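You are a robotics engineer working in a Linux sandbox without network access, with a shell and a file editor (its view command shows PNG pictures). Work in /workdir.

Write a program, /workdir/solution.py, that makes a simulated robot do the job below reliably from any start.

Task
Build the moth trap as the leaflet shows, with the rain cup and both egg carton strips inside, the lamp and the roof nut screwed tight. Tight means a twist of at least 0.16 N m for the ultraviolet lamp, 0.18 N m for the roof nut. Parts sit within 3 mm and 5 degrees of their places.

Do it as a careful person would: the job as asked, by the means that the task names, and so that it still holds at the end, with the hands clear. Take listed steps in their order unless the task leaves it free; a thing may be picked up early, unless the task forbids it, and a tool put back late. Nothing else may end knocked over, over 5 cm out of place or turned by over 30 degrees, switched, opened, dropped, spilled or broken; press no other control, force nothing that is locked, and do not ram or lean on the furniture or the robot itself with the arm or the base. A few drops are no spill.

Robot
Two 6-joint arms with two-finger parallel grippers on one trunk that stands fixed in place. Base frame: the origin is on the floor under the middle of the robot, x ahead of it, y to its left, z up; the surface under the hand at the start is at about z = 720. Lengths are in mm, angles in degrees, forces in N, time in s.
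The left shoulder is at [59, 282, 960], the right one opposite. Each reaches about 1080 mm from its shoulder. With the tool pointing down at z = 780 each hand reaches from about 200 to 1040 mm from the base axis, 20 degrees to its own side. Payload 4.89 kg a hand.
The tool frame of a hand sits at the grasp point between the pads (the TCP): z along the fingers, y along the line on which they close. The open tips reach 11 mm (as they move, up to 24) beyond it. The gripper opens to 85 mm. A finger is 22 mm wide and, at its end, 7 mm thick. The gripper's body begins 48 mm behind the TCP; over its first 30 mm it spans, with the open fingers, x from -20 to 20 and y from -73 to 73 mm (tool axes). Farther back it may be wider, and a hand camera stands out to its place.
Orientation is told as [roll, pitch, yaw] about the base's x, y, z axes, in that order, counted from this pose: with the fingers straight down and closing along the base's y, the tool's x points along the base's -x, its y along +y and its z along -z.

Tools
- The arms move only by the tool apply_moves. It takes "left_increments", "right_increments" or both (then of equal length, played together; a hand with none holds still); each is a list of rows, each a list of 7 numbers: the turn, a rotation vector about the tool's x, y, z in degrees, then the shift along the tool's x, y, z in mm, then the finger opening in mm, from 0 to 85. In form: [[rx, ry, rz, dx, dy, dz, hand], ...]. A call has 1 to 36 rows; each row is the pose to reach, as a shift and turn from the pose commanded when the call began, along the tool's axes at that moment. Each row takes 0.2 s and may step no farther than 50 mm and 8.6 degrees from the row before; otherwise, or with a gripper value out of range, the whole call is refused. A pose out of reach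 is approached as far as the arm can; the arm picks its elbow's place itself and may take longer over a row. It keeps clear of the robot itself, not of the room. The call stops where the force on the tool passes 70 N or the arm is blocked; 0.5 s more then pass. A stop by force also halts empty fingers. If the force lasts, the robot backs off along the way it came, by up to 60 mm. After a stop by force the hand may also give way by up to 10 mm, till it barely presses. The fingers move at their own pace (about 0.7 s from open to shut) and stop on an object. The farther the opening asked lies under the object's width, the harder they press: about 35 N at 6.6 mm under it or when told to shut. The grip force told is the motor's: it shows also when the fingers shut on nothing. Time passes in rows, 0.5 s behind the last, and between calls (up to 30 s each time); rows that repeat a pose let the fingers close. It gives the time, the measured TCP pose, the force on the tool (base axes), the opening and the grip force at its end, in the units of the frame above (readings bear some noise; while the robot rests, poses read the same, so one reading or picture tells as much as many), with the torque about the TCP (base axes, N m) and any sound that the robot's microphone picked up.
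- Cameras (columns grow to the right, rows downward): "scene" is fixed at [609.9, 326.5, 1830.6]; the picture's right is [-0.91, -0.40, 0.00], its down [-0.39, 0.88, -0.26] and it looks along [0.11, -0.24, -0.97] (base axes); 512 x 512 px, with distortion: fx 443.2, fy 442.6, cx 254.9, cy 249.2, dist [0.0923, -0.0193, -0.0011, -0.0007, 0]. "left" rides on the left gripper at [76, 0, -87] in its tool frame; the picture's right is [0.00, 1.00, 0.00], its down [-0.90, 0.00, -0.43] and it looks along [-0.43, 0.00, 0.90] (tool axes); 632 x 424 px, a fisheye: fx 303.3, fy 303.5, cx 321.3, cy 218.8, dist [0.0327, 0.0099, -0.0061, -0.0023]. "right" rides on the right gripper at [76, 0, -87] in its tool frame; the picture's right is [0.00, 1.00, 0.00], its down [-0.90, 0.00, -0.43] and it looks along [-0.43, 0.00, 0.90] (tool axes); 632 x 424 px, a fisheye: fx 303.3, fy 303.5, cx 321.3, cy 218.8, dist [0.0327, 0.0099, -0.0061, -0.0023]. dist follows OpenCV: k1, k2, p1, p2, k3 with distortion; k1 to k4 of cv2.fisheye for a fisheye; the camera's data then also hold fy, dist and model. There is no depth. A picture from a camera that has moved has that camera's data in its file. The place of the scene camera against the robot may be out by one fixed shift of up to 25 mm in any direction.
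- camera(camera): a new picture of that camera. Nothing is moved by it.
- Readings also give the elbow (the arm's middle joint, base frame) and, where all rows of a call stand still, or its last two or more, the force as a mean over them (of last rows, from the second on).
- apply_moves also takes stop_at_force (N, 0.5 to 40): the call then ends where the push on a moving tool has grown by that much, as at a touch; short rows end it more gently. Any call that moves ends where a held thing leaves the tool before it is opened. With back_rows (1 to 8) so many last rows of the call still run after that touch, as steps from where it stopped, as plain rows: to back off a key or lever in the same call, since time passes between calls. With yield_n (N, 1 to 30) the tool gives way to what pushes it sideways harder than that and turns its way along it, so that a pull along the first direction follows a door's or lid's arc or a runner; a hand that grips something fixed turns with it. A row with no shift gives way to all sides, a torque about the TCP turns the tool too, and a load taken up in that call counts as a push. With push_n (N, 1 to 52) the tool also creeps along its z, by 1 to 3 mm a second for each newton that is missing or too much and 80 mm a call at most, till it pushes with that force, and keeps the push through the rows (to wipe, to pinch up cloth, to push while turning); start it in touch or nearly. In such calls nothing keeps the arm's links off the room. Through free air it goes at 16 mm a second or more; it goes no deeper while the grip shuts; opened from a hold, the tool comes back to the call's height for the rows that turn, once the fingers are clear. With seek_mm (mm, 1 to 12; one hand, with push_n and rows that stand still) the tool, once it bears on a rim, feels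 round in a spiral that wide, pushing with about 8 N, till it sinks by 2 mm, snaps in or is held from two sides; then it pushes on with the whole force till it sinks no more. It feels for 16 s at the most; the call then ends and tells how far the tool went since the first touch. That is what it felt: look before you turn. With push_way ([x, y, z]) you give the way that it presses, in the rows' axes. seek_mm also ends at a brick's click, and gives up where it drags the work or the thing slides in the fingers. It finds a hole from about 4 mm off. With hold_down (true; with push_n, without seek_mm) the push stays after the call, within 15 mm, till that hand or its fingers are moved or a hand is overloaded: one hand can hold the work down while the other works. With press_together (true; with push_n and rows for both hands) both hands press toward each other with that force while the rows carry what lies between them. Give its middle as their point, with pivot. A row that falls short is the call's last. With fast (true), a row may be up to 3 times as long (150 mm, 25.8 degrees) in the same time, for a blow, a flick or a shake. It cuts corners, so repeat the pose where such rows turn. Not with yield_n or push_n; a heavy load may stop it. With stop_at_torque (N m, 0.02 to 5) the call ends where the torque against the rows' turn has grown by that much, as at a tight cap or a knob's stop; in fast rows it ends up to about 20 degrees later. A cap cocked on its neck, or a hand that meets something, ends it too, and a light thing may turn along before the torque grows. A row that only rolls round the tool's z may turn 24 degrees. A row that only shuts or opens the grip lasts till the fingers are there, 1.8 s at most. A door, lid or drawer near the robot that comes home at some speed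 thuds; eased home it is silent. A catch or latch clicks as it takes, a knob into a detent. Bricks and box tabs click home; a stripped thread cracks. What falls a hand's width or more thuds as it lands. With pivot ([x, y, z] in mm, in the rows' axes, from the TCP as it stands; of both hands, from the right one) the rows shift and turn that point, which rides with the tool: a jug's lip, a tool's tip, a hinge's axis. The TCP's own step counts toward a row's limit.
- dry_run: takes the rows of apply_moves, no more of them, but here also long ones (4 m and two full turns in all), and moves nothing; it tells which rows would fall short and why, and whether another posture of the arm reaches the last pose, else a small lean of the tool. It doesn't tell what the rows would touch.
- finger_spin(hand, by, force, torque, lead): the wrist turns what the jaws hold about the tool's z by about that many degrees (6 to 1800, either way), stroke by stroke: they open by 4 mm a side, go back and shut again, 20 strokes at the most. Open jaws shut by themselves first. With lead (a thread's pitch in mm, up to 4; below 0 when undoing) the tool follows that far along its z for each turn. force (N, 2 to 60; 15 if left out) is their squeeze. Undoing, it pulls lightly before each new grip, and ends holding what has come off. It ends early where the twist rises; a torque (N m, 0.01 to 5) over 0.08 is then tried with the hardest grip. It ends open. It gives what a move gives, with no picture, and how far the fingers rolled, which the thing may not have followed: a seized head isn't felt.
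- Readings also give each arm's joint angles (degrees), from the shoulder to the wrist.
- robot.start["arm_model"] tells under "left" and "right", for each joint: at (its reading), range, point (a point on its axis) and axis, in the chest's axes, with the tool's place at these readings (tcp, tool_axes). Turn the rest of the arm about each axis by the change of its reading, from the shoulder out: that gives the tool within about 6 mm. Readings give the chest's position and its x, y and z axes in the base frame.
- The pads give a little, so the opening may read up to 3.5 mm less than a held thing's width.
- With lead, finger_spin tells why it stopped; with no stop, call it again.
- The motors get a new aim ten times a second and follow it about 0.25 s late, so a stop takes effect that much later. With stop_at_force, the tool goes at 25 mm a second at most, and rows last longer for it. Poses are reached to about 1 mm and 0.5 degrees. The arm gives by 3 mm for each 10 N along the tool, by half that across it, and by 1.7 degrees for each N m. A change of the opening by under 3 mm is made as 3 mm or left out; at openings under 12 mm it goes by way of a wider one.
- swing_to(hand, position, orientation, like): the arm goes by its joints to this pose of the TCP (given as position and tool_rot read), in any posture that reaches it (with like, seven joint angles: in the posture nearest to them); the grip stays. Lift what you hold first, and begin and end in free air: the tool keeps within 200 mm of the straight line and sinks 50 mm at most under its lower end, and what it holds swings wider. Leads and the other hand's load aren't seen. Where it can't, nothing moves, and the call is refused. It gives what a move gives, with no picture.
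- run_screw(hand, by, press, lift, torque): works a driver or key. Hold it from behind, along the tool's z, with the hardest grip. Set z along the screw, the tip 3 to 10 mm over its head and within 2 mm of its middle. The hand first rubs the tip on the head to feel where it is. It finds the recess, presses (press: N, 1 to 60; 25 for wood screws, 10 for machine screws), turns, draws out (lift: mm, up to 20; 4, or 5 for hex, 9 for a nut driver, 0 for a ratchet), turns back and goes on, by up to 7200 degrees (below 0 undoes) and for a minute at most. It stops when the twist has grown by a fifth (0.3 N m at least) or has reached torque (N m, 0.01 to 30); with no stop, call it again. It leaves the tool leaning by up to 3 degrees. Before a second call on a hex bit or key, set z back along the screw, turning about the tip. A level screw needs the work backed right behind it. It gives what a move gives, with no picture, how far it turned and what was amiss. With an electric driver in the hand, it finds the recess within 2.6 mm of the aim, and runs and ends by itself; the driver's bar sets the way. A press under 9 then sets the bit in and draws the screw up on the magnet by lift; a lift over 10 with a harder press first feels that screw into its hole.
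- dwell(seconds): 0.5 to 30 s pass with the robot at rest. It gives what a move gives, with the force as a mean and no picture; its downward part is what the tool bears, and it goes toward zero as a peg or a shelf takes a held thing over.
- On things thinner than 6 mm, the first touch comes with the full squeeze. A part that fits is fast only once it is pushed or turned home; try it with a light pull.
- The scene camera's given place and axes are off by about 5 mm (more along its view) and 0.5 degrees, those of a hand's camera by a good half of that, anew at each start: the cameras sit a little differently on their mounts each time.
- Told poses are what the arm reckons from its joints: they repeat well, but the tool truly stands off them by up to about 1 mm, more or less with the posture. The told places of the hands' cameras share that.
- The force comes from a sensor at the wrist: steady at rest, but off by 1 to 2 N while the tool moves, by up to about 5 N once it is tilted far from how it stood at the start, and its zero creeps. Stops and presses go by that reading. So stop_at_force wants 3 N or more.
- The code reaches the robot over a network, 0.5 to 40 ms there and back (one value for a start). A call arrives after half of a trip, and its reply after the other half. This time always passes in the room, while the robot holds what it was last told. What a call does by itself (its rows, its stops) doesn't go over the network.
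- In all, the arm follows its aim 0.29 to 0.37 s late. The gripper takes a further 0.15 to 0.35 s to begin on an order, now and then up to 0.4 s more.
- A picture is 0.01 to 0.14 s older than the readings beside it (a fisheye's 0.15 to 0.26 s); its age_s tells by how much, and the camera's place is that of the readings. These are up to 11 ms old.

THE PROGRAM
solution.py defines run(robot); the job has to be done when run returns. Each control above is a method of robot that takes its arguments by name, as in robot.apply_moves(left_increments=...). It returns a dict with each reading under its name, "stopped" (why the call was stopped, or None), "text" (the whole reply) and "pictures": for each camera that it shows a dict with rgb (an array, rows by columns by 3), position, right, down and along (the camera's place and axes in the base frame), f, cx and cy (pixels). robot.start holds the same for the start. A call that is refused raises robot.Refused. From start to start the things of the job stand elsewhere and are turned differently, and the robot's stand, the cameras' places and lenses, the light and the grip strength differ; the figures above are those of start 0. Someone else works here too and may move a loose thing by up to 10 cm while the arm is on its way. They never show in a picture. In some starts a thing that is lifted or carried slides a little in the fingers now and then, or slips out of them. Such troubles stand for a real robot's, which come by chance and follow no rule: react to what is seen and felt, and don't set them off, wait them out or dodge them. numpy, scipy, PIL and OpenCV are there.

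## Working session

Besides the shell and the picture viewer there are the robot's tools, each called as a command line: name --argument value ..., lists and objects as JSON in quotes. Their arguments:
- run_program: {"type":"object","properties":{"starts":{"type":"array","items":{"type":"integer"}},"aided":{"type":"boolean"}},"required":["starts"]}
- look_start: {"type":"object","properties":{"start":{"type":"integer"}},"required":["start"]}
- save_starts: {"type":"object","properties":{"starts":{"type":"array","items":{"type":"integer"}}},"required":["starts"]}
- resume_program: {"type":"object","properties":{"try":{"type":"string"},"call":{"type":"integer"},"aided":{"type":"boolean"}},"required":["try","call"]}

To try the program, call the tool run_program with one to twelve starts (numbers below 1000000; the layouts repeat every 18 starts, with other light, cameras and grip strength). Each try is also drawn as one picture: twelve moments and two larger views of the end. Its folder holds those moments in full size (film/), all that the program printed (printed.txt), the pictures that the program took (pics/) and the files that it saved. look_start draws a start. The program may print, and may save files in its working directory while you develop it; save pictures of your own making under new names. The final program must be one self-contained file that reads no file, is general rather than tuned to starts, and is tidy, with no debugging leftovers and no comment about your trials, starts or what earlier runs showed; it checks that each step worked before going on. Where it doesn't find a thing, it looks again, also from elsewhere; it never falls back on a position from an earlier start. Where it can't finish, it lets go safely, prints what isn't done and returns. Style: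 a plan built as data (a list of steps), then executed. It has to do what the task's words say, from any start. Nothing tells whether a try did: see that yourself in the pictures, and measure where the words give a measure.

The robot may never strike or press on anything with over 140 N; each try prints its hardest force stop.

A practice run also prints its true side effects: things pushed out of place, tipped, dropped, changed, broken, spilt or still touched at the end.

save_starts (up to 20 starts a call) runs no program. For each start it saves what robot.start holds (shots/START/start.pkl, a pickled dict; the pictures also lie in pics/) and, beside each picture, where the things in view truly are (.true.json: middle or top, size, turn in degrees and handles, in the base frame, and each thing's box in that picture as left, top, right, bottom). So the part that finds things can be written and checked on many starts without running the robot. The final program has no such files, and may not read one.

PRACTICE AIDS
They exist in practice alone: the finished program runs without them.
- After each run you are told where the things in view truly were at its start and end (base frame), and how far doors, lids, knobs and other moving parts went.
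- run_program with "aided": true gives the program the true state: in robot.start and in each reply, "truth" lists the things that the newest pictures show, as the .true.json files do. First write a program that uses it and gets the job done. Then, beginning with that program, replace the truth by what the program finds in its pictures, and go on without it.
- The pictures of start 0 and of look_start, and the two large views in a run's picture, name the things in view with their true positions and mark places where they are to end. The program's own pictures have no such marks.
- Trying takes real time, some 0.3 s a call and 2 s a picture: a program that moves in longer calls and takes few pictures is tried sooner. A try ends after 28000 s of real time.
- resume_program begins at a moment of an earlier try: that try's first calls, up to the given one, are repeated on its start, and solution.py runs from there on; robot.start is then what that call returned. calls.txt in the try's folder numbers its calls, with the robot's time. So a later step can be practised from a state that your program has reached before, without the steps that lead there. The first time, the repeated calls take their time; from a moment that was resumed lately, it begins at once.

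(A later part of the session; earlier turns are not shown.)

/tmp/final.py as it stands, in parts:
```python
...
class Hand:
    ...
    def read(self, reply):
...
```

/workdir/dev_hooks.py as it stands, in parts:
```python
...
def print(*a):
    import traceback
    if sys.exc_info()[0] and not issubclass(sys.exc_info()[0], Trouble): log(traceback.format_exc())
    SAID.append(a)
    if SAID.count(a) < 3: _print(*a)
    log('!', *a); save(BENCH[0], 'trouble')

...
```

run_program --starts '[76,77,78,79]'

```text
start 76: the program ran to its end; ended at 912 s after 384 calls; force stops 0; side effects: none; picture: runs/043_start76/film.png
truly, at the start (base frame, mm): moth trap tub middle [858.0, 44.0, 757.0], turned -76.0 degrees; egg carton strip middle [638.0, 22.0, 740.0], turned 120.0 degrees; egg carton strip middle [655.0, -315.0, 740.0], turned -177.0 degrees; rain cup middle [571.0, -428.0, 737.0], turned 153.0 degrees; funnel lid middle [888.0, 371.0, 748.0], turned 85.0 degrees; vane middle [668.0, 321.0, 774.0], turned -111.0 degrees; vane middle [654.0, 282.0, 774.0], turned -111.0 degrees; vane middle [639.0, 242.0, 774.0], turned -111.0 degrees; vane middle [624.0, 203.0, 774.0], turned -111.0 degrees; rain roof middle [832.0, -194.0, 730.0], turned 160.0 degrees; ultraviolet lamp middle [606.0, 154.0, 793.0], turned -111.0 degrees; roof nut middle [651.0, -250.0, 728.0], turned 139.0 degrees; vane rack middle [637.0, 237.0, 732.0], turned -111.0 degrees
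truly, at the end (base frame, mm): moth trap tub middle [718.0, 6.0, 757.0], turned -79.0 degrees; egg carton strip middle [766.0, 16.0, 744.0], turned 101.0 degrees; rain cup middle [717.0, 6.0, 741.0], turned -166.0 degrees; funnel lid middle [718.0, 6.0, 796.0], turned 101.0 degrees; vane middle [769.0, 14.0, 846.0], turned -79.0 degrees; vane middle [726.0, -45.0, 846.0], turned -169.0 degrees; vane middle [667.0, -2.0, 846.0], turned -79.0 degrees; vane middle [708.0, 57.0, 846.0], turned -169.0 degrees; rain roof middle [718.0, 6.0, 914.0], turned 169.0 degrees; ultraviolet lamp middle [718.0, 6.0, 873.0], turned -124.0 degrees; roof nut middle [718.0, 6.0, 932.0], turned 130.0 degrees; vane rack middle [637.0, 237.0, 732.0], turned -111.0 degrees
The moth trap is built.

start 77: the program ran to its end; ended at 942 s after 397 calls; force stops 0; side effects: none; picture: runs/043_start77/film.png
truly, at the start (base frame, mm): moth trap tub middle [876.0, 148.0, 757.0], turned -127.0 degrees; egg carton strip middle [972.0, -155.0, 740.0], turned 49.0 degrees; egg carton strip middle [711.0, -335.0, 740.0], turned 51.0 degrees; rain cup middle [614.0, -25.0, 737.0], turned 68.0 degrees; funnel lid middle [851.0, 514.0, 748.0], turned -56.0 degrees; vane middle [650.0, 558.0, 774.0], turned -94.0 degrees; vane middle [647.0, 516.0, 774.0], turned -94.0 degrees; vane middle [643.0, 475.0, 774.0], turned -94.0 degrees; vane middle [640.0, 433.0, 774.0], turned -94.0 degrees; rain roof middle [810.0, -80.0, 730.0], turned -90.0 degrees; ultraviolet lamp middle [636.0, 381.0, 793.0], turned -94.0 degrees; roof nut middle [946.0, -58.0, 728.0], turned 112.0 degrees; vane rack middle [643.0, 469.0, 732.0], turned -94.0 degrees
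truly, at the end (base frame, mm): moth trap tub middle [716.0, 110.0, 757.0], turned -161.0 degrees; egg carton strip middle [699.0, 157.0, 744.0], turned -161.0 degrees; rain cup middle [716.0, 110.0, 741.0], turned 55.0 degrees; funnel lid middle [716.0, 109.0, 796.0], turned -70.0 degrees; vane middle [734.0, 61.0, 846.0], turned -160.0 degrees; vane middle [668.0, 91.0, 846.0], turned -70.0 degrees; vane middle [701.0, 159.0, 846.0], turned -160.0 degrees; vane middle [765.0, 125.0, 846.0], turned -70.0 degrees; rain roof middle [716.0, 109.0, 914.0], turned -78.0 degrees; ultraviolet lamp middle [716.0, 109.0, 873.0], turned -134.0 degrees; roof nut middle [716.0, 109.0, 932.0], turned 115.0 degrees; vane rack middle [643.0, 469.0, 732.0], turned -94.0 degrees
The moth trap is built.

start 78: the program ran to its end; ended at 929 s after 386 calls; force stops 0; side effects: none; picture: runs/043_start78/film.png
truly, at the start (base frame, mm): moth trap tub middle [941.0, 82.0, 757.0], turned 169.0 degrees; egg carton strip middle [659.0, 3.0, 740.0], turned 142.0 degrees; egg carton strip middle [838.0, -313.0, 740.0], turned -154.0 degrees; rain cup middle [632.0, -314.0, 737.0], turned -72.0 degrees; funnel lid middle [904.0, 360.0, 748.0], turned -76.0 degrees; vane middle [681.0, 355.0, 774.0], turned -104.0 degrees; vane middle [671.0, 314.0, 774.0], turned -104.0 degrees; vane middle [660.0, 273.0, 774.0], turned -104.0 degrees; vane middle [650.0, 232.0, 774.0], turned -104.0 degrees; rain roof middle [916.0, -164.0, 730.0], turned -11.0 degrees; ultraviolet lamp middle [637.0, 182.0, 793.0], turned -104.0 degrees; roof nut middle [697.0, -433.0, 728.0], turned 18.0 degrees; vane rack middle [659.0, 267.0, 732.0], turned -104.0 degrees
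truly, at the end (base frame, mm): moth trap tub middle [730.0, 22.0, 757.0], turned 134.0 degrees; egg carton strip middle [767.0, 58.0, 744.0], turned 134.0 degrees; rain cup middle [730.0, 22.0, 741.0], turned -59.0 degrees; funnel lid middle [731.0, 22.0, 796.0], turned -136.0 degrees; vane middle [693.0, -14.0, 846.0], turned -46.0 degrees; vane middle [696.0, 61.0, 846.0], turned -136.0 degrees; vane middle [768.0, 58.0, 846.0], turned -46.0 degrees; vane middle [765.0, -17.0, 846.0], turned -136.0 degrees; rain roof middle [730.0, 21.0, 914.0], turned 1.0 degrees; ultraviolet lamp middle [731.0, 22.0, 873.0], turned -114.0 degrees; roof nut middle [731.0, 22.0, 932.0], turned 39.0 degrees; vane rack middle [659.0, 268.0, 732.0], turned -104.0 degrees
The moth trap is built.

start 79: the program ran to its end; ended at 1006 s after 421 calls; force stops 0; side effects: none; picture: runs/043_start79/film.png
truly, at the start (base frame, mm): moth trap tub middle [901.0, 98.0, 757.0], turned -151.0 degrees; egg carton strip middle [935.0, -345.0, 740.0], turned -88.0 degrees; egg carton strip middle [696.0, -82.0, 740.0], turned 109.0 degrees; rain cup middle [732.0, -357.0, 737.0], turned 0.0 degrees; funnel lid middle [944.0, 412.0, 748.0], turned 73.0 degrees; vane middle [726.0, 455.0, 774.0], turned -84.0 degrees; vane middle [730.0, 413.0, 774.0], turned -84.0 degrees; vane middle [735.0, 371.0, 774.0], turned -84.0 degrees; vane middle [740.0, 330.0, 774.0], turned -84.0 degrees; rain roof middle [845.0, -129.0, 730.0], turned -89.0 degrees; ultraviolet lamp middle [746.0, 278.0, 793.0], turned -84.0 degrees; roof nut middle [837.0, -263.0, 728.0], turned 13.0 degrees; vane rack middle [736.0, 365.0, 732.0], turned -84.0 degrees
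truly, at the end (base frame, mm): moth trap tub middle [735.0, 80.0, 757.0], turned 166.0 degrees; egg carton strip middle [723.0, 31.0, 744.0], turned -15.0 degrees; egg carton strip middle [748.0, 129.0, 744.0], turned 165.0 degrees; rain cup middle [734.0, 80.0, 741.0], turned 16.0 degrees; funnel lid middle [735.0, 80.0, 796.0], turned 76.0 degrees; vane middle [786.0, 65.0, 846.0], turned -104.0 degrees; vane middle [721.0, 30.0, 846.0], turned 166.0 degrees; vane middle [685.0, 94.0, 846.0], turned -104.0 degrees; vane middle [750.0, 130.0, 846.0], turned 166.0 degrees; rain roof middle [735.0, 80.0, 914.0], turned -81.0 degrees; ultraviolet lamp middle [735.0, 80.0, 873.0], turned -125.0 degrees; roof nut middle [735.0, 80.0, 932.0], turned 9.0 degrees; vane rack middle [736.0, 365.0, 732.0], turned -84.0 degrees
lay egg carton strip 1 in its fence: the egg carton strip slipped out of the fingers
The moth trap is built.
```

```bash
cd /workdir && cat > lint.py <<'EOF'
import ast,re,collections
s=open('/tmp/final.py').read(); t=ast.parse(s)
words=collections.Counter(re.findall(r'[A-Za-z_]\w*',s))
names=[]
for n in ast.walk(t):
    if isinstance(n,(ast.FunctionDef,ast.ClassDef)): names.append(n.name)
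    if isinstance(n,(ast.Import,ast.ImportFrom)): names+=[a.asname or a.name for a in n.names]
for n in t.body:
    if isinstance(n,ast.Assign): names+=[x.id for tg in n.targets for x in ast.walk(tg) if isinstance(x,ast.Name)]
print('unused',[n for n in names if words[n]<2])
for f in ast.walk(t):
    if isinstance(f,ast.FunctionDef):
        st={x.id for x in ast.walk(f) if isinstance(x,ast.Name) and isinstance(x.ctx,ast.Store)}|{a.arg for a in f.args.args}
        ld={x.id for x in ast.walk(f) if isinstance(x,ast.Name) and isinstance(x.ctx,ast.Load)}
        if st-ld-{'_','self'}: print(f.name,st-ld-{'_','self'})
for i,l in enumerate(s.split('\n'),1):
    if len(l)>132: print(i,len(l),l.strip()[:150])
print(re.findall(r'(?i).{20}(?:truth|debug|start \d|trial|open\(|pickle|TODO).{20}',s))
EOF
cat src/p*.py > /tmp/final.py; python lint.py; sed -n 1,168p src/p2_vision.py
```

```text
unused []
228 141 foot = drum_sides(11.9, 2, 15, eye, YELLOW) if eye[2] > 70 else np.vstack([drum_outline(11.9, 0, 17, eye, YELLOW), circle(3.5, 0, DARK)])
317 134 [(15.6, 21, 55.6), (-84, 84, -84, 84, 12, 13)] + mirrored((20, 85, -5, 5, 22, 44.6), (80, 90.4, -90.4, 90.4, 27.5, 29.8)),
320 138 [(-54, 54, -17, 17, 0.5, 7.5)] + [(x - w, x + w, -w, w, 0, z) for x in CONES for w, z in ((7.8, 38), (10.5, 24), (12, 14))],
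748 138 tries = [fit(chosen, shape, guess @ shift(*offset), STANDING, 8, others) for offset in ((0, 0), (-7, 0), (7, 0), (0, -7), (0, 7))]
837 136 for guess in [pose @ shift(*middle) @ t @ shift(*-middle) for pose in poses_by_outline(backdrops, shape, table)[:8] for t in turns]:
842 135 return [f for f in fits if f.good and f.count > 60 and Part(shape, f.pose).bottom > table - 6 and bare(Part(shape, f.pose).middle)]
1480 135 room = np.min([bench.on_table(points).min(1) + 10] + [gap - 0.15 * other.shape.height for gap, other in zip(gaps, others)], axis=0)
1649 141 options += [shift(z=along) @ grip for grip in aslant for along in {VANE: (12, -22), LAMP: (-15, -30, -40, -50, -62)}.get(part.shape, ())]
[]

# ---------------------------------------------------------------- seeing

TABLE_GUESS = 720.0
FIELD = (450, 1200, -700, 800)      # the stretch of the base frame that is searched: x0, x1, y0, y1
CELL = 2.5                          # mm a pixel in the maps of the table
# How far a pose may deviate in a fit: along x, y and z, and about them.
MOUNTING = np.array([3, 3, 3, 0.25, 0.25, 0.25])        # a camera from its told place
POSTURE = np.array([0.3, 0.3, 0.3, 0.03, 0.03, 0.03])   # a tool from its told pose
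STANDING = np.array([30, 30, 0.1, 0.05, 0.05, 30])      # a part on a known level
UPRIGHT = np.array([30, 30, 0.6, 0.02, 0.02, 30])       # one that is seen from two sides, which tell its level
SLID = np.array([0.02, 0.02, 8, 0.02, 0.02, 0.02])      # one that may have slid down between the pads
NEAR = np.array([1, 1, 0.1, 0.05, 0.05, 1])             # one that should be where it was
LOOSE = np.array([6, 6, 6, 6, 6, 6.0])                  # one that may sit askew


class Lens:
    """What is known about a hand's camera: how it truly sits, and how the table looks in it."""

    def __init__(self):
        self.error = np.zeros(6)
        self.table_colour = None
        self.mounts = []

    @property
    def mount(self):
        """The told pose of the camera in the tool frame, as a mean over all pictures."""
        return self.mounts[0] @ nudge(np.mean([six_of(inverse(self.mounts[0]) @ m) for m in self.mounts], axis=0))


def four_corners(hull):
    """Those four points of a convex polygon that keep most of its area."""
    while len(hull) > 4:
        before, after = np.roll(hull, 1, axis=0) - hull, np.roll(hull, -1, axis=0) - hull
        hull = np.delete(hull, np.abs(before[:, 0] * after[:, 1] - before[:, 1] * after[:, 0]).argmin(), axis=0)
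    return hull


class View:
    """A picture from a hand's camera."""

    def __init__(self, picture, lens, tool, gap):
        self.rgb = np.asarray(picture['rgb'], np.float32)
        self.focal = np.array([picture['f'], picture['fy']])
        self.centre = np.array([picture['cx'], picture['cy']])
        self.dist, self.lens, self.gap = picture['dist'], lens, gap
        told = shift(*picture['position'])
        told[:3, :3] = Rotation.from_matrix(np.c_[picture['right'], picture['down'], picture['along']]).as_matrix()
        lens.mounts.append(inverse(tool) @ told)
        self.tool = tool @ nudge(six_of(inverse(tool) @ told @ inverse(lens.mount)) / 2)
        self.told = self.tool @ lens.mount
        self.held = None            # the part that the hand held, as it was then
        self._classes = None

    @property
    def pose(self):
        return self.told @ nudge(self.lens.error)

    def pixels(self, local):
        """Where points, given in the camera's frame, lie in the picture."""
        radius = np.hypot(local[:, 0], local[:, 1]) + 1e-12
        angle = np.arctan2(radius, local[:, 2])
        bent = angle * np.polyval(np.r_[self.dist[::-1], 1], np.minimum(angle, 1.3) ** 2)
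        return local[:, :2] * (bent / radius)[:, None] * self.focal + self.centre

    def project(self, points):
        return self.pixels(carried(inverse(self.pose), points))

    def shows(self, points, gripper=True):
        """Which points lie in the picture, clear of the gripper and its load."""
        uv = self.project(points)
        inside = (uv > 6).all(1) & (uv < np.array(self.rgb.shape[1::-1]) - 7).all(1)
        inside &= np.linalg.norm((uv - self.centre) / self.focal, axis=1) < 1.05
        if gripper:
            inside &= ~hidden(self.pose[:3, 3], points, self.tool, gripper_solids(self.gap))
        if self.held:
            inside &= ~hidden(self.pose[:3, 3], points, self.held.pose, self.held.shape.solids)
        return inside

    def tones(self):
        """Warmth and greenness of each pixel."""
        log = np.log(cv2.GaussianBlur(self.rgb, (0, 0), 1.0) + 4)
        return np.dstack([log[..., 0] - log[..., 2], log[..., 1] - (log[..., 0] + log[..., 2]) / 2])

    def colour(self, name):
        """A mask of the pixels that have this colour, judged against the table's."""
        if self._classes is None:
            warm, green = np.moveaxis(self.tones() - self.lens.table_colour, 2, 0)
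            self._classes = {
                'wood': (np.abs(warm) < 0.14) & (np.abs(green) < 0.06),
                'grey': (warm < -0.11) & (np.abs(green + 0.03) < 0.08),
                'green': (warm < -0.1) & (green > 0.07),
                'yellow': (warm > 0.3) & (green > 0.1),
                'red': (warm > 0.1) & (green < -0.16),
                'purple': (warm < -0.2) & (green < -0.16)}
        return self._classes[name].astype(np.float32)

    def from_above(self, z, area, colour, cell=CELL):
        """Two maps of the level z (rows along x, columns along y): what is in view, and what has the colour."""
        step = 4 * cell
        x, y = np.arange(area[0] + step / 2, area[1], step), np.arange(area[2] + step / 2, area[3], step)
        points = np.c_[np.repeat(x, len(y)), np.tile(y, len(x)), np.full(len(x) * len(y), z)]
        coarse = np.c_[self.project(points), self.shows(points)].reshape(len(x), len(y), 3).astype(np.float32)
        u, v, seen = cv2.split(cv2.resize(coarse, None, fx=4, fy=4, interpolation=cv2.INTER_LINEAR))
        seen = (seen > 0.9).astype(np.float32)
        return seen, seen * cv2.remap(self.colour(colour), u, v, cv2.INTER_LINEAR)

    def even_patches(self):
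        """The corners, as x / z and y / z in the camera's frame, of four-cornered patches of even shade."""
        log = np.log(cv2.GaussianBlur(self.rgb, (0, 0), 1.4) + 12)
        slope = np.linalg.norm(np.dstack(np.gradient(log, axis=(0, 1))), axis=2)
        matrix = np.r_[np.c_[np.diag(self.focal), self.centre], [[0, 0, 1]]]
        for limit in (0.012, 0.02, 0.035, 0.06):
            even = cv2.morphologyEx(np.uint8(slope < limit), cv2.MORPH_OPEN, np.ones((5, 5), np.uint8))
            for contour in cv2.findContours(even, cv2.RETR_LIST, cv2.CHAIN_APPROX_NONE)[0]:
                if 300 < -cv2.contourArea(contour, True) < 40000:
                    outline = cv2.fisheye.undistortPoints(np.float32(contour), matrix, np.array(self.dist))
                    quad = four_corners(cv2.convexHull(outline)[:, 0])
                    area = cv2.contourArea(outline)
                    if len(quad) == 4 and 0.8 < area / cv2.contourArea(quad) < 1.25:
                        area += 2.5 * cv2.arcLength(quad, True) / self.focal[0]     # the edges are blurred into it
                        yield quad.mean(0) + (quad - quad.mean(0)) * math.sqrt(area / cv2.contourArea(quad))

    def edges_near(self, edges, pose, span):
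        """For each edge sample: the best picture edge within span pixels, its normal and its strength."""
        points = carried(pose, edges[:, :3])
        uv = self.project(points)
        tangent = self.project(points + 0.1 * edges[:, 3:6] @ pose[:3, :3].T) - uv
        tangent /= np.linalg.norm(tangent, axis=1, keepdims=True) + 1e-12
        normal = np.c_[-tangent[:, 1], tangent[:, 0]]
        outward = self.project(points + 0.1 * edges[:, 6:9] @ pose[:3, :3].T) - uv
        normal *= np.where((outward * normal).sum(1) < 0, -1, 1)[:, None]
        steps = np.arange(-span - 3, span + 3.01, 0.5)
        profile = 0
        for side in (-1.5, -0.5, 0.5, 1.5):
            at = (uv[:, None] + steps[None, :, None] * normal[:, None] + side * tangent[:, None]).astype(np.float32)
            profile = profile + cv2.remap(self.rgb, at[..., 0], at[..., 1], cv2.INTER_LINEAR) / 4
        slope = np.linalg.norm(gaussian_filter1d(profile, 1.4, axis=1, order=1), axis=2)
        log_slope = gaussian_filter1d(np.log(profile + 12), 1.4, axis=1, order=1)
        strength = np.einsum('nsc,nkc->nsk', -log_slope, CUES[edges[:, 9].astype(int)]).max(2)
        peak = (slope >= np.roll(slope, 1, 1)) & (slope >= np.roll(slope, -1, 1)) & (np.abs(steps) <= span)
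        strength = np.where(peak, strength, 0)
        rows = np.arange(len(edges))
        best = (np.sqrt(np.maximum(strength, 0)) * np.exp(-0.7 * (steps / span) ** 2)).argmax(1).clip(1, len(steps) - 2)
        before, top, after = slope[rows, best - 1], slope[rows, best], slope[rows, best + 1]
        offset = steps[best] + (0.25 * (before - after) / np.minimum(before - 2 * top + after, -1e-6)).clip(-0.3, 0.3)
        return uv + offset[:, None] * normal, normal, strength[rows, best]


@dataclass
class Match:
    """The edge samples of one part that were paired with edges in one picture."""
    view: View
    points: np.ndarray
    found: np.ndarray
    normals: np.ndarray
    expected: int

    def misses(self, pose):
        """Pixels by which the samples miss their edges, for this pose of the part in the camera's frame."""
        return ((self.view.pixels(carried(pose, self.points)) - self.found) * self.normals).sum(1)

    def slopes(self, pose_at):
        """Misses, and how they change with the six numbers that pose_at takes."""
        base = self.misses(pose_at(np.zeros(6)))
        return base, np.stack([(self.misses(pose_at(0.01 * e)) - base) / 0.01 for e in np.eye(6)], 1)
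```

```bash
cd /workdir && wc -l src/p*.py && awk 'length>132 {print FILENAME": "FNR": "length}' src/p*.py && grep -n "rolled" src/p6*.py
```

```text
   467 src/p1_geometry.py
   457 src/p2_vision.py
   150 src/p3_hand.py
   273 src/p4_bench.py
   460 src/p5_handling.py
   205 src/p6_job.py
    91 src/p7_plan.py
  2103 total
src/p1_geometry.py: 228: 141
src/p1_geometry.py: 317: 134
src/p1_geometry.py: 320: 138
src/p2_vision.py: 281: 138
src/p2_vision.py: 370: 136
src/p2_vision.py: 375: 135
src/p5_handling.py: 133: 135
src/p5_handling.py: 302: 141
161:        rolled, tight = 120, False
162:        while rolled < length + 360 and not tight:
164:            rolled += max(90, abs(float(re.search(r'rolled: (-?[\d.]+)', text).group(1))))
166:        if tight and rolled > 0.4 * length:
169:            hand.call('finger_spin', hand=hand.side, by=-rolled, force=40, lead=-seat.pitch)
```

```bash
cd /workdir && cat src/p1*.py
```

```text
"""Builds the moth trap of the leaflet with two arms and their hand cameras.

The parts are found by colour and measured by fitting their edges in the pictures.  The
job is a list of steps (see make_plan); each step is checked, and tried again if it failed.
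Lengths are in mm, angles in degrees, forces in N; poses are 4 x 4 matrices in the base frame.
"""
import math
import re
from dataclasses import dataclass, field, replace
from functools import lru_cache
from itertools import product
from typing import Callable, Optional

import cv2
import numpy as np
from scipy.ndimage import binary_fill_holes, gaussian_filter1d
from scipy.spatial.transform import Rotation


class Trouble(Exception):
    """Something did not go as it should; the step may be tried again."""


class Lost(Trouble):
    """A part is not where it should be; it is marked to be looked for."""

    def __init__(self, part, words):
        super().__init__(f'the {part.shape.name} {words}')
        part.lost = True


# ---------------------------------------------------------------- poses

TOOL_DOWN = np.diag([-1.0, 1.0, -1.0, 1.0])


def shift(x=0.0, y=0.0, z=0.0):
    pose = np.eye(4)
    pose[:3, 3] = x, y, z
    return pose


def turn(x=0.0, y=0.0, z=0.0):
    """The turn by a rotation vector."""
    pose = np.eye(4)
    pose[:3, :3] = Rotation.from_rotvec([x, y, z], degrees=True).as_matrix()
    return pose


def nudge(six):
    return shift(*six[:3]) @ turn(*six[3:])


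def six_of(pose):
    return np.r_[pose[:3, 3], Rotation.from_matrix(pose[:3, :3]).as_rotvec(degrees=True)]


def inverse(pose):
    back = np.eye(4)
    back[:3, :3] = pose[:3, :3].T
    back[:3, 3] = -pose[:3, :3].T @ pose[:3, 3]
    return back


def carried(pose, points):
    return points @ pose[:3, :3].T + pose[:3, 3]


def upright(x, y, z, yaw):
    return shift(x, y, z) @ turn(z=yaw)


def tool_pose(x, y, z, yaw, lean=0.0):
    """Fingers down and the camera looking towards yaw; lean tips the fingers that way too."""
    return upright(x, y, z, yaw) @ turn(y=-lean) @ TOOL_DOWN


def yaw_of(pose):
    """Heading of a part's x axis or of a tool, read from the y axis."""
    return math.degrees(math.atan2(-pose[0, 1], pose[1, 1]))


def tilt_of(pose):
    return math.degrees(math.acos(min(1.0, abs(pose[2, 2]))))


def twist_and_tip(tool):
    """A tool's attitude as a turn about the vertical, and the rotation vector that then tips it."""
    axis = np.cross([0, 0, -1], tool[:3, 2])
    tip = axis * tilt_of(tool) / max(1e-9, np.linalg.norm(axis))
    return yaw_of(turn(*-tip) @ tool), tip


def wrap(angle, period=360.0):
    return (angle + period / 2) % period - period / 2


def apart(a, b):
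    """Level distance between two poses."""
    return math.hypot(*(a[:2, 3] - b[:2, 3]))


# ---------------------------------------------------------------- shapes of the parts

# An edge sample is a row: point, tangent, outward direction, cue.  A cue tells how the
# inside differs from the outside, as weights on log RGB of which any one may hold.
ANY, DARK, GREY, GREEN, YELLOW, RED, PURPLE = range(7)
_LIGHT, _COOL = np.full(3, 0.2), np.array([-1.0, 0.0, 1.0])
CUES = np.array([[_LIGHT, -_LIGHT, _COOL / 2, -_COOL / 2],
                 [-_LIGHT * 2] * 4,
                 [_COOL, _COOL, _LIGHT, _LIGHT],
                 [[-1, 1, 0]] * 4,
                 [[0.5, 0.5, -1]] * 4,
                 [[1, -1, 0]] * 4,
                 [[0, -1, 1]] * 4])


def segment(a, b, outward, cue, spacing=3.5):
    a, b = np.array(a, float), np.array(b, float)
    length = np.linalg.norm(b - a)
    count = max(2, round(length / spacing))
    along = (np.arange(count)[:, None] + 0.5) / count
    return np.c_[a + along * (b - a), np.tile(np.r_[(b - a) / length, outward, cue], (count, 1))]


def circle(radius, z, cue):
    angle = np.linspace(0, 2 * np.pi, int(14 + 1.3 * radius), endpoint=False)
    c, s, zero = np.cos(angle), np.sin(angle), 0 * angle
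    return np.c_[radius * c, radius * s, zero + z, -s, c, zero, c, s, zero, zero + cue]


def drum_sides(radius, z0, z1, eye, cue):
    """The two straight outlines of an upright cylinder."""
    distance = math.hypot(eye[0], eye[1])
    if distance < 1.6 * radius:
        return np.zeros((0, 10))
    middle, half = math.atan2(eye[1], eye[0]), math.acos(radius / distance)
    normals = [np.array([math.cos(a), math.sin(a), 0]) for a in (middle - half, middle + half)]
    return np.vstack([segment(radius * n + [0, 0, z0], radius * n + [0, 0, z1], n, cue, 2.5) for n in normals])


def drum_outline(radius, z0, z1, eye, cue):
    """The whole outline of an upright cylinder."""
    top, foot = circle(radius, z1, cue), circle(radius, z0, cue)
    facing = top[:, 6:8] @ eye[:2] > radius
    return np.vstack([top[facing != (eye[2] > z1)], foot[facing != (eye[2] < z0)],
                      drum_sides(radius, z0 + 1, z1 - 1, eye, cue) if z1 - z0 > 5 else top[:0]])


def block_outline(box, eye, cue, trim):
    """The outline of a box (x0, x1, y0, y1, z0, z1), without the last bit at the corners."""
    span = np.reshape(box, (3, 2)).astype(float)
    facing = np.c_[eye < span[:, 0], eye > span[:, 1]]
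    edges = [np.zeros((0, 10))]
    for axis, u, v in ((0, 1, 2), (1, 0, 2), (2, 0, 1)):
        for i, j in ((0, 0), (0, 1), (1, 0), (1, 1)):
            if facing[u, i] == facing[v, j] or span[axis, 1] - span[axis, 0] < 3 * trim:
                continue
            ends, outward = np.zeros((2, 3)), np.zeros(3)
            ends[:, axis], ends[:, u], ends[:, v] = span[axis] + [trim, -trim], span[u, i], span[v, j]
            outward[u], outward[v] = 2 * i - 1, 2 * j - 1
            edges.append(segment(*ends, outward, cue))
    return np.vstack(edges)


def repeated(edges_of, eye, angles):
    """The edges of one sector of a part, turned to each of the angles."""
    out = []
    for angle in angles:
        spin = turn(z=angle)[:3, :3]
        edges = np.vstack(edges_of(spin.T @ eye))
        out.append(np.c_[(edges[:, :9].reshape(-1, 3) @ spin.T).reshape(-1, 9), edges[:, 9]])
    return np.vstack(out)


def tub_edges(eye):
    return block_outline((-89.6, 89.6, -89.6, 89.6, 0, 74), eye, GREEN, 7)


def fence_edges(eye):
    def half(_):
        long_sides = [segment((s * 16, y, 8), (s * 52, y, 8), (0, 1, 0), ANY) for s in (-1, 1) for y in (29.5, 70.5)]
        return long_sides + [segment((s * 57.5, 35, 8), (s * 57.5, 65, 8), (s, 0, 0), ANY) for s in (-1, 1)]
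    return repeated(half, eye, (0, 180))


def lid_edges(eye):
    def quarter(e):
        edges = []
        for s in (-1, 1):
            edges.append(segment((78.7, s * 9, 30.3), (78.7, s * 75, 30.3), (-1, 0, 0), DARK, 4.5))
            if e[0] < 88:
                edges.append(segment((91, s * 9, 30.3), (91, s * 87, 30.3), (1, 0, 0), DARK, 6))
            if s * e[1] < 5:
                edges.append(segment((32, s * 5.4, 45), (70, s * 5.4, 45), (0, s, 0), DARK))
            elif s * e[1] > 9:
                edges.append(segment((32, s * 5.4, 21.3), (55, s * 5.4, 21.3), (0, s, 0), DARK))
        return edges
    hub = circle(16, 56, DARK)
    return np.vstack([repeated(quarter, eye, (0, 90, 180, 270)), hub[hub[:, 6:8] @ eye[:2] < 16],
                      circle(6.9, 56, DARK)])


CONES = (-36, 0, 36)        # where they stand along a strip


def strip_edges(eye):
    from_above = eye[2] > 0.5 * np.linalg.norm(eye)

    def half(e):
        edges = [np.zeros((0, 10))]
        if e[1] > 18 and (from_above or e[2] < 0):
            edges.append(segment((-50, 17.8, 10.3 * from_above), (50, 17.8, 10.3 * from_above), (0, 1, -1), ANY, 5))
        for x in CONES:
            if (e[1] < 8) == (e[2] > 38.5):
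                edges.append(segment((x - 7, 8.5, 38.5), (x + 7, 8.5, 38.5), (0, 1, 1), ANY, 2))
            if e[0] < x + 28:
                edges.append(segment((x + 8.8, -7, 38.5), (x + 8.8, 7, 38.5), (1, 0, 1), ANY, 2.5))
            for s in (-1, 1):
                if e[1] > 15 and (s * x <= 0 or not from_above):
                    top, neck, foot = [(x + s * u, v, z) for u, v, z in ((9, 8.8, 37), (11.5, 11.5, 24.4), (16.8, 16.7, 10.3))]
                    edges += [segment(top, neck, (s, 0, 0), ANY), segment(neck, foot, (s, 0, 0), ANY)]
        return edges
    return np.vstack([block_outline((-55, 55, -17.8, 17.8, 0, 10.3), eye, GREY, 3.5), repeated(half, eye, (0, 180))])


def cup_edges(eye):
    foot = drum_sides(11.9, 2, 15, eye, YELLOW) if eye[2] > 70 else np.vstack([drum_outline(11.9, 0, 17, eye, YELLOW), circle(3.5, 0, DARK)])
    return np.vstack([drum_outline(17.9, 18, 34, eye, YELLOW), circle(14, 34, DARK), foot])


def nut_edges(eye):
    return np.vstack([drum_outline(13.8, 6, 16, eye, RED), circle(3.2, 16, DARK)])


def roof_edges(eye):
    return np.vstack([drum_outline(80, 0, 3, eye, GREY), circle(17, 20, ANY), drum_sides(17, 6, 18, eye, ANY),
                      circle(3.2, 20, DARK)])


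def lamp_edges(eye):
    return np.vstack([drum_sides(12.2, 30, 76, eye, PURPLE), circle(13.9, 92, ANY), circle(13.9, 78.5, ANY),
                      drum_sides(13.9, 80, 91, eye, ANY), circle(12.2, 27.7, ANY), drum_sides(13.9, 14, 26, eye, ANY),
                      drum_sides(2.8, 96, 119, eye, ANY)])


def vane_edges(eye):
    edges = block_outline((-28.5, 28.5, -1.55, 1.55, 0, 96), eye, GREY, 4)
    edges[edges[:, 5] != 0, 9] = ANY        # its faces may lie in shade
    return edges


def row_edges(eye):
    """The four vanes as they stand in their rack."""
    return np.vstack([vane_edges(eye - [0, y, 0]) + np.r_[0, y, np.zeros(8)] for y in RACK_SLOTS])


def rack_edges(_):
    """The slots and the socket in the rack's top."""
    edges = [circle(7, 24, DARK) + np.r_[0, RACK_SOCKET, np.zeros(8)]]
    for y, s in [(y, s) for y in RACK_SLOTS for s in (-1, 1)]:
        edges += [segment((-26, y + s * 1.9, 24), (26, y + s * 1.9, 24), (0, s, 0), DARK),
                  segment((s * 29.7, y - 1, 24), (s * 29.7, y + 1, 24), (s, 0, 0), DARK, 0.7)]
    return np.vstack(edges)


def pad_edges(_):
    """The pads of the open gripper, in the tool frame."""
    edges = []
    for s in (-1, 1):
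        edges += [segment((-10.7, s * 42.55, -20), (-10.7, s * 42.55, 2), (-1, 0, 0), DARK, 1.8),
                  segment((-7, s * 42.55, 10.08), (8, s * 42.55, 10.08), (0, 0, 1), DARK, 1.4),
                  segment((11, s * 43, 6.85), (11, s * 48, 6.85), (0, 0, 1), ANY, 0.6),
                  segment((11, s * 49.17, -3), (11, s * 49.17, 5.5), (0, s, 0), ANY, 1.2),
                  segment((11, s * 44.13, -25), (11, s * 44.13, 5), (0, -s, 0), ANY, 2.6),
                  segment((11, s * 44.3, -27.12), (11, s * 48.3, -27.12), (0, 0, -1), ANY, 0.7)]
    return np.vstack(edges)


@dataclass
class Grip:
    """How a kind of part is held."""
    width: float                # of the part between the pads
    opening: float              # of the fingers before and after
    squeeze: float              # how far under the width they are sent
    tips: float                 # height of the finger tips on the part
    yaws: tuple = tuple(range(0, 360, 15))
    offsets: tuple = (0,)       # of the fingers from the part's middle, along the line on which they close


@dataclass(eq=False)
class Shape:
    """A kind of part.  Its frame lies in the middle of its foot, with z up."""
    name: str
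    edges: Callable             # gives its edge samples, as seen from a point
    solids: list                # boxes (x0, x1, y0, y1, z0, z1) and cylinders (radius, z0, z1)
    half: tuple = (0, 0)        # half its length and width; one number: its radius
    height: float = 0
    period: float = 0           # the turn after which it looks the same; 0: round
    colour: str = 'grey'
    levels: tuple = ()          # heights at which that colour fills its outline
    stands: float = 0           # how far over the table its foot is at first
    grip: Optional[Grip] = None
    coloured: tuple = ()        # the solids that have the colour, if not all have
    deck: float = 0             # the height of a flat top that other parts can stand on
    proof: float = 0.55         # the share of its edges that a picture must show


def mirrored(*boxes):
    return [b for x0, x1, y0, y1, z0, z1 in boxes for b in (
        (x0, x1, y0, y1, z0, z1), (-x1, -x0, y0, y1, z0, z1), (y0, y1, x0, x1, z0, z1), (y0, y1, -x1, -x0, z0, z1))]


TUB = Shape('tub', tub_edges, mirrored((86, 89, -89, 89, 0, 73.5)), (90, 90), 74, 90, 'green', (4, 72), 0,
            Grip(4, 26, 4, 46, (0, 90, 180, 270), (-88, 88)))
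LID = Shape('funnel lid', lid_edges,
            [(15.6, 21, 55.6), (-84, 84, -84, 84, 12, 13)] + mirrored((20, 85, -5, 5, 22, 44.6), (80, 90.4, -90.4, 90.4, 27.5, 29.8)),
            (91, 91), 56, 90, 'grey', (28,), 0, Grip(32, 52, 8, 46, (0, 90, 180, 270)))
STRIP = Shape('egg carton strip', strip_edges,
              [(-54, 54, -17, 17, 0.5, 7.5)] + [(x - w, x + w, -w, w, 0, z) for x in CONES for w, z in ((7.8, 38), (10.5, 24), (12, 14))],
              (55, 18), 40, 180, 'grey', (8,), 0, Grip(22.3, 26, 22.3, 30, (90, 270)), proof=0.46)
CUP = Shape('rain cup', cup_edges, [(11.3, 0.5, 19), (17.3, 18.5, 33.5)], (18,), 34, 0, 'yellow', (20, 33), 0, Grip(36, 52, 3, 16))
NUT = Shape('roof nut', nut_edges, [(13.3, 6.5, 15.5)], (14,), 16, 0, 'red', (7, 15), 0, Grip(28, 46, 8, 4.5))
ROOF = Shape('rain roof', roof_edges, [(79.4, 0.3, 2.6), (16.5, 2, 19.6)], (80,), 20, 0, 'grey', (2,), 0,
             Grip(34, 54, 7, 5), deck=3)
LAMP = Shape('ultraviolet lamp', lamp_edges, [(6, 0.5, 13), (13.4, 12.5, 27.3), (11.7, 27, 79), (13.4, 79, 91.6), (2.3, 91, 122)],
             (14,), 122, 0, 'purple', (36, 62), 12, Grip(28, 42, 8, 70), ((12, 28, 78),))
VANE = Shape('vane', vane_edges, [(-28, 28, -1.2, 1.2, 0, 95.5)], (28.5, 1.5), 96, 180, 'grey', (26, 88), 6,
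             Grip(3, 22, 3, 58, (0, 180)), proof=0.6)
RACK_SLOTS, RACK_SOCKET = (-36, 6, 48, 90), -88       # where the vanes and the lamp stand along the rack
RACK = Shape('vane rack', rack_edges, [(-35, 35, -109, 109, 0, 23)], (36, 110), 24, 360, deck=24, proof=0.4)
BY_ITS_EDGES = Grip(57, 66, 8, 58, (90, 270))          # how a fallen vane is held
BY_ANY_CONE = replace(STRIP.grip, offsets=CONES)       # how a fallen strip is held,
CROSSWISE = Grip(37, 56, 5, 0)                         # and how where its cones cannot be reached
END_FOR_END = shift(z=VANE.height) @ turn(x=180)       # a vane is the same either way up
ROW = Shape('row of vanes', row_edges, [(-28, 28, y - 1.2, y + 1.2, 0, 95.5) for y in RACK_SLOTS])
FENCES = Shape('fences', fence_edges, TUB.solids)
PADS = Shape('finger pads', pad_edges, [])


@dataclass(eq=False)
class Part:
    shape: Shape
    pose: np.ndarray
    fitted: bool = False        # it sits in its place in the trap
    lost: bool = False          # it has to be looked for
    fallen: bool = False        # it does not stand upright on the table or in its rack
    origin: np.ndarray = None   # where it last stood
    hold: Optional[Grip] = None                     # how it is held while fallen, if not in the usual way
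    failed: list = field(default_factory=list)      # tool poses at which it was not got hold of

    @property
    def top(self):
        return self.pose[2, 3] + self.shape.height

    @property
    def bottom(self):
        return carried(self.pose, corners(self.shape.solids))[:, 2].min() - 0.4

    @property
    def middle(self):
        return (self.pose @ shift(z=self.shape.height / 2))[:3, 3]

    @property
    def grip(self):
        return self.hold if self.fallen and self.hold else self.shape.grip


def level_distance(half, points):
    """How far points lie outside a rectangle or circle about the origin; below 0 inside."""
    if len(half) == 1:
        return np.hypot(points[..., 0], points[..., 1]) - half[0]
    beyond = np.abs(points[..., :2]) - half
    return np.linalg.norm(np.maximum(beyond, 0), axis=-1) + np.minimum(beyond.max(-1), 0)


def lattice(*spans, spacing):
    axes = [np.linspace(low, high, 1 + math.ceil((high - low) / spacing)) for low, high in spans]
    return np.stack(np.meshgrid(*axes, indexing='ij'), -1).reshape(-1, len(spans))


def corners(solids):
    """Points whose hull is that of the solids."""
    return np.vstack([lattice(*np.reshape(solid, (3, 2)), spacing=999) if len(solid) == 6 else
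                      np.vstack([circle(solid[0], z, ANY)[::2, :3] for z in solid[1:]]) for solid in solids])


def grown(solids, margin):
    return [np.add(solid, margin * np.array([-1, 1] * 3 if len(solid) == 6 else [1, -1, 1])) for solid in solids]


def footprint(half, pose):
    """Points that cover a rectangle or circle about this pose."""
    length, width = half[0], half[-1]
    points = lattice((-length, length), (-width, width), (0, 0), spacing=12)
    if len(half) == 1:
        points *= (length / np.maximum(np.linalg.norm(points, axis=1), length))[:, None]
    return carried(pose, points)


def room_around(points, parts):
    """The least level distance by which points that come down from above miss these parts."""
    room = 100.0
    for part in parts:
        local = carried(inverse(part.pose), points)
        for solid in part.shape.solids:
            low = local[local[:, 2] < solid[-1] + 4]
            if len(low):
                span = np.reshape(solid[:4], (2, 2)) if len(solid) == 6 else np.array([[-solid[0], solid[0]]])
                room = min(room, level_distance(np.diff(span)[:, 0] / 2, low[:, :2] - span.mean(1)).min())
    return room


def tip_reach(gap):
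    """How far the finger tips reach beyond the TCP at this opening."""
    sine = 0.649 - (85 - gap) / 114.3
    return 10.5 + 57.15 * (math.sqrt(1 - sine * sine) - 0.761)


def gripper_solids(gap):
    half, tip = gap / 2, tip_reach(gap)
    solids = [(-22, 22, -78, 78, -120, -45)]
    for x, inner, outer, z0, z1 in ((12, half - 1, half + 13, tip - 40, tip + 1), (20, half - 6, 78, -60, tip - 36)):
        solids += [(-x, x, inner, outer, z0, z1), (-x, x, -outer, -inner, z0, z1)]
    return solids


def finger_tips(gap):
    """Points on the ends of the fingers, in the tool frame."""
    tips = lattice((-11, 11), (gap / 2, gap / 2 + 8), (tip_reach(gap), tip_reach(gap)), spacing=6)
    return np.vstack([tips, tips * [1, -1, 1]])


@lru_cache(maxsize=None)
def gripper_points(gap):
    """Points on the fingers, knuckles, body, camera and wrist, in the tool frame."""
    half, tip = gap / 2, tip_reach(gap)
    slices = ((11, half, half + 9, tip - 20), (12, half, half + 12, tip - 32), (20, half - 6, half + 31, tip - 43),
              (20, 0, min(73, half + 38), -48), (20, 40, 73, -72))
    links = np.vstack([lattice((-x, x), (inner, outer), (z, z), spacing=11) for x, inner, outer, z in slices])
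    wrist = [circle(48 + 12 * (z < -180), z, ANY)[::4, :3] for z in range(-90, -300, -25)]
    return np.vstack([finger_tips(gap), links, links * [1, -1, 1], lattice((-62, 42), (-42, 42), (-74, -74), spacing=14),
                      lattice((56, 102), (-24, 24), (-72, -72), spacing=12), *wrist])


def hidden(eye, points, pose, solids):
    """Which of the points these solids hide from the eye."""
    back = inverse(pose)
    eye = carried(back, eye)
    way = carried(back, points) - eye
    way[np.abs(way) < 1e-9] = 1e-9
    end = 1 - 0.6 / np.linalg.norm(way, axis=1)
    covered = np.zeros(len(points), bool)
    for solid in solids:
        if len(solid) == 6:
            t0, t1 = (np.array(solid[0::2]) - eye) / way, (np.array(solid[1::2]) - eye) / way
            enter, leave = np.minimum(t0, t1).max(1), np.maximum(t0, t1).min(1)
        else:
            radius, z0, z1 = solid
            a, b = (way[:, :2] ** 2).sum(1), way[:, :2] @ eye[:2]
            root = np.sqrt(np.maximum(b * b - a * (eye[:2] @ eye[:2] - radius ** 2), 0))
            t0, t1 = (z0 - eye[2]) / way[:, 2], (z1 - eye[2]) / way[:, 2]
            enter = np.maximum((-b - root) / a, np.minimum(t0, t1))
            leave = np.minimum((-b + root) / a, np.maximum(t0, t1))
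        covered |= (enter < leave) & (leave > 0) & (enter < end)
    return covered
```

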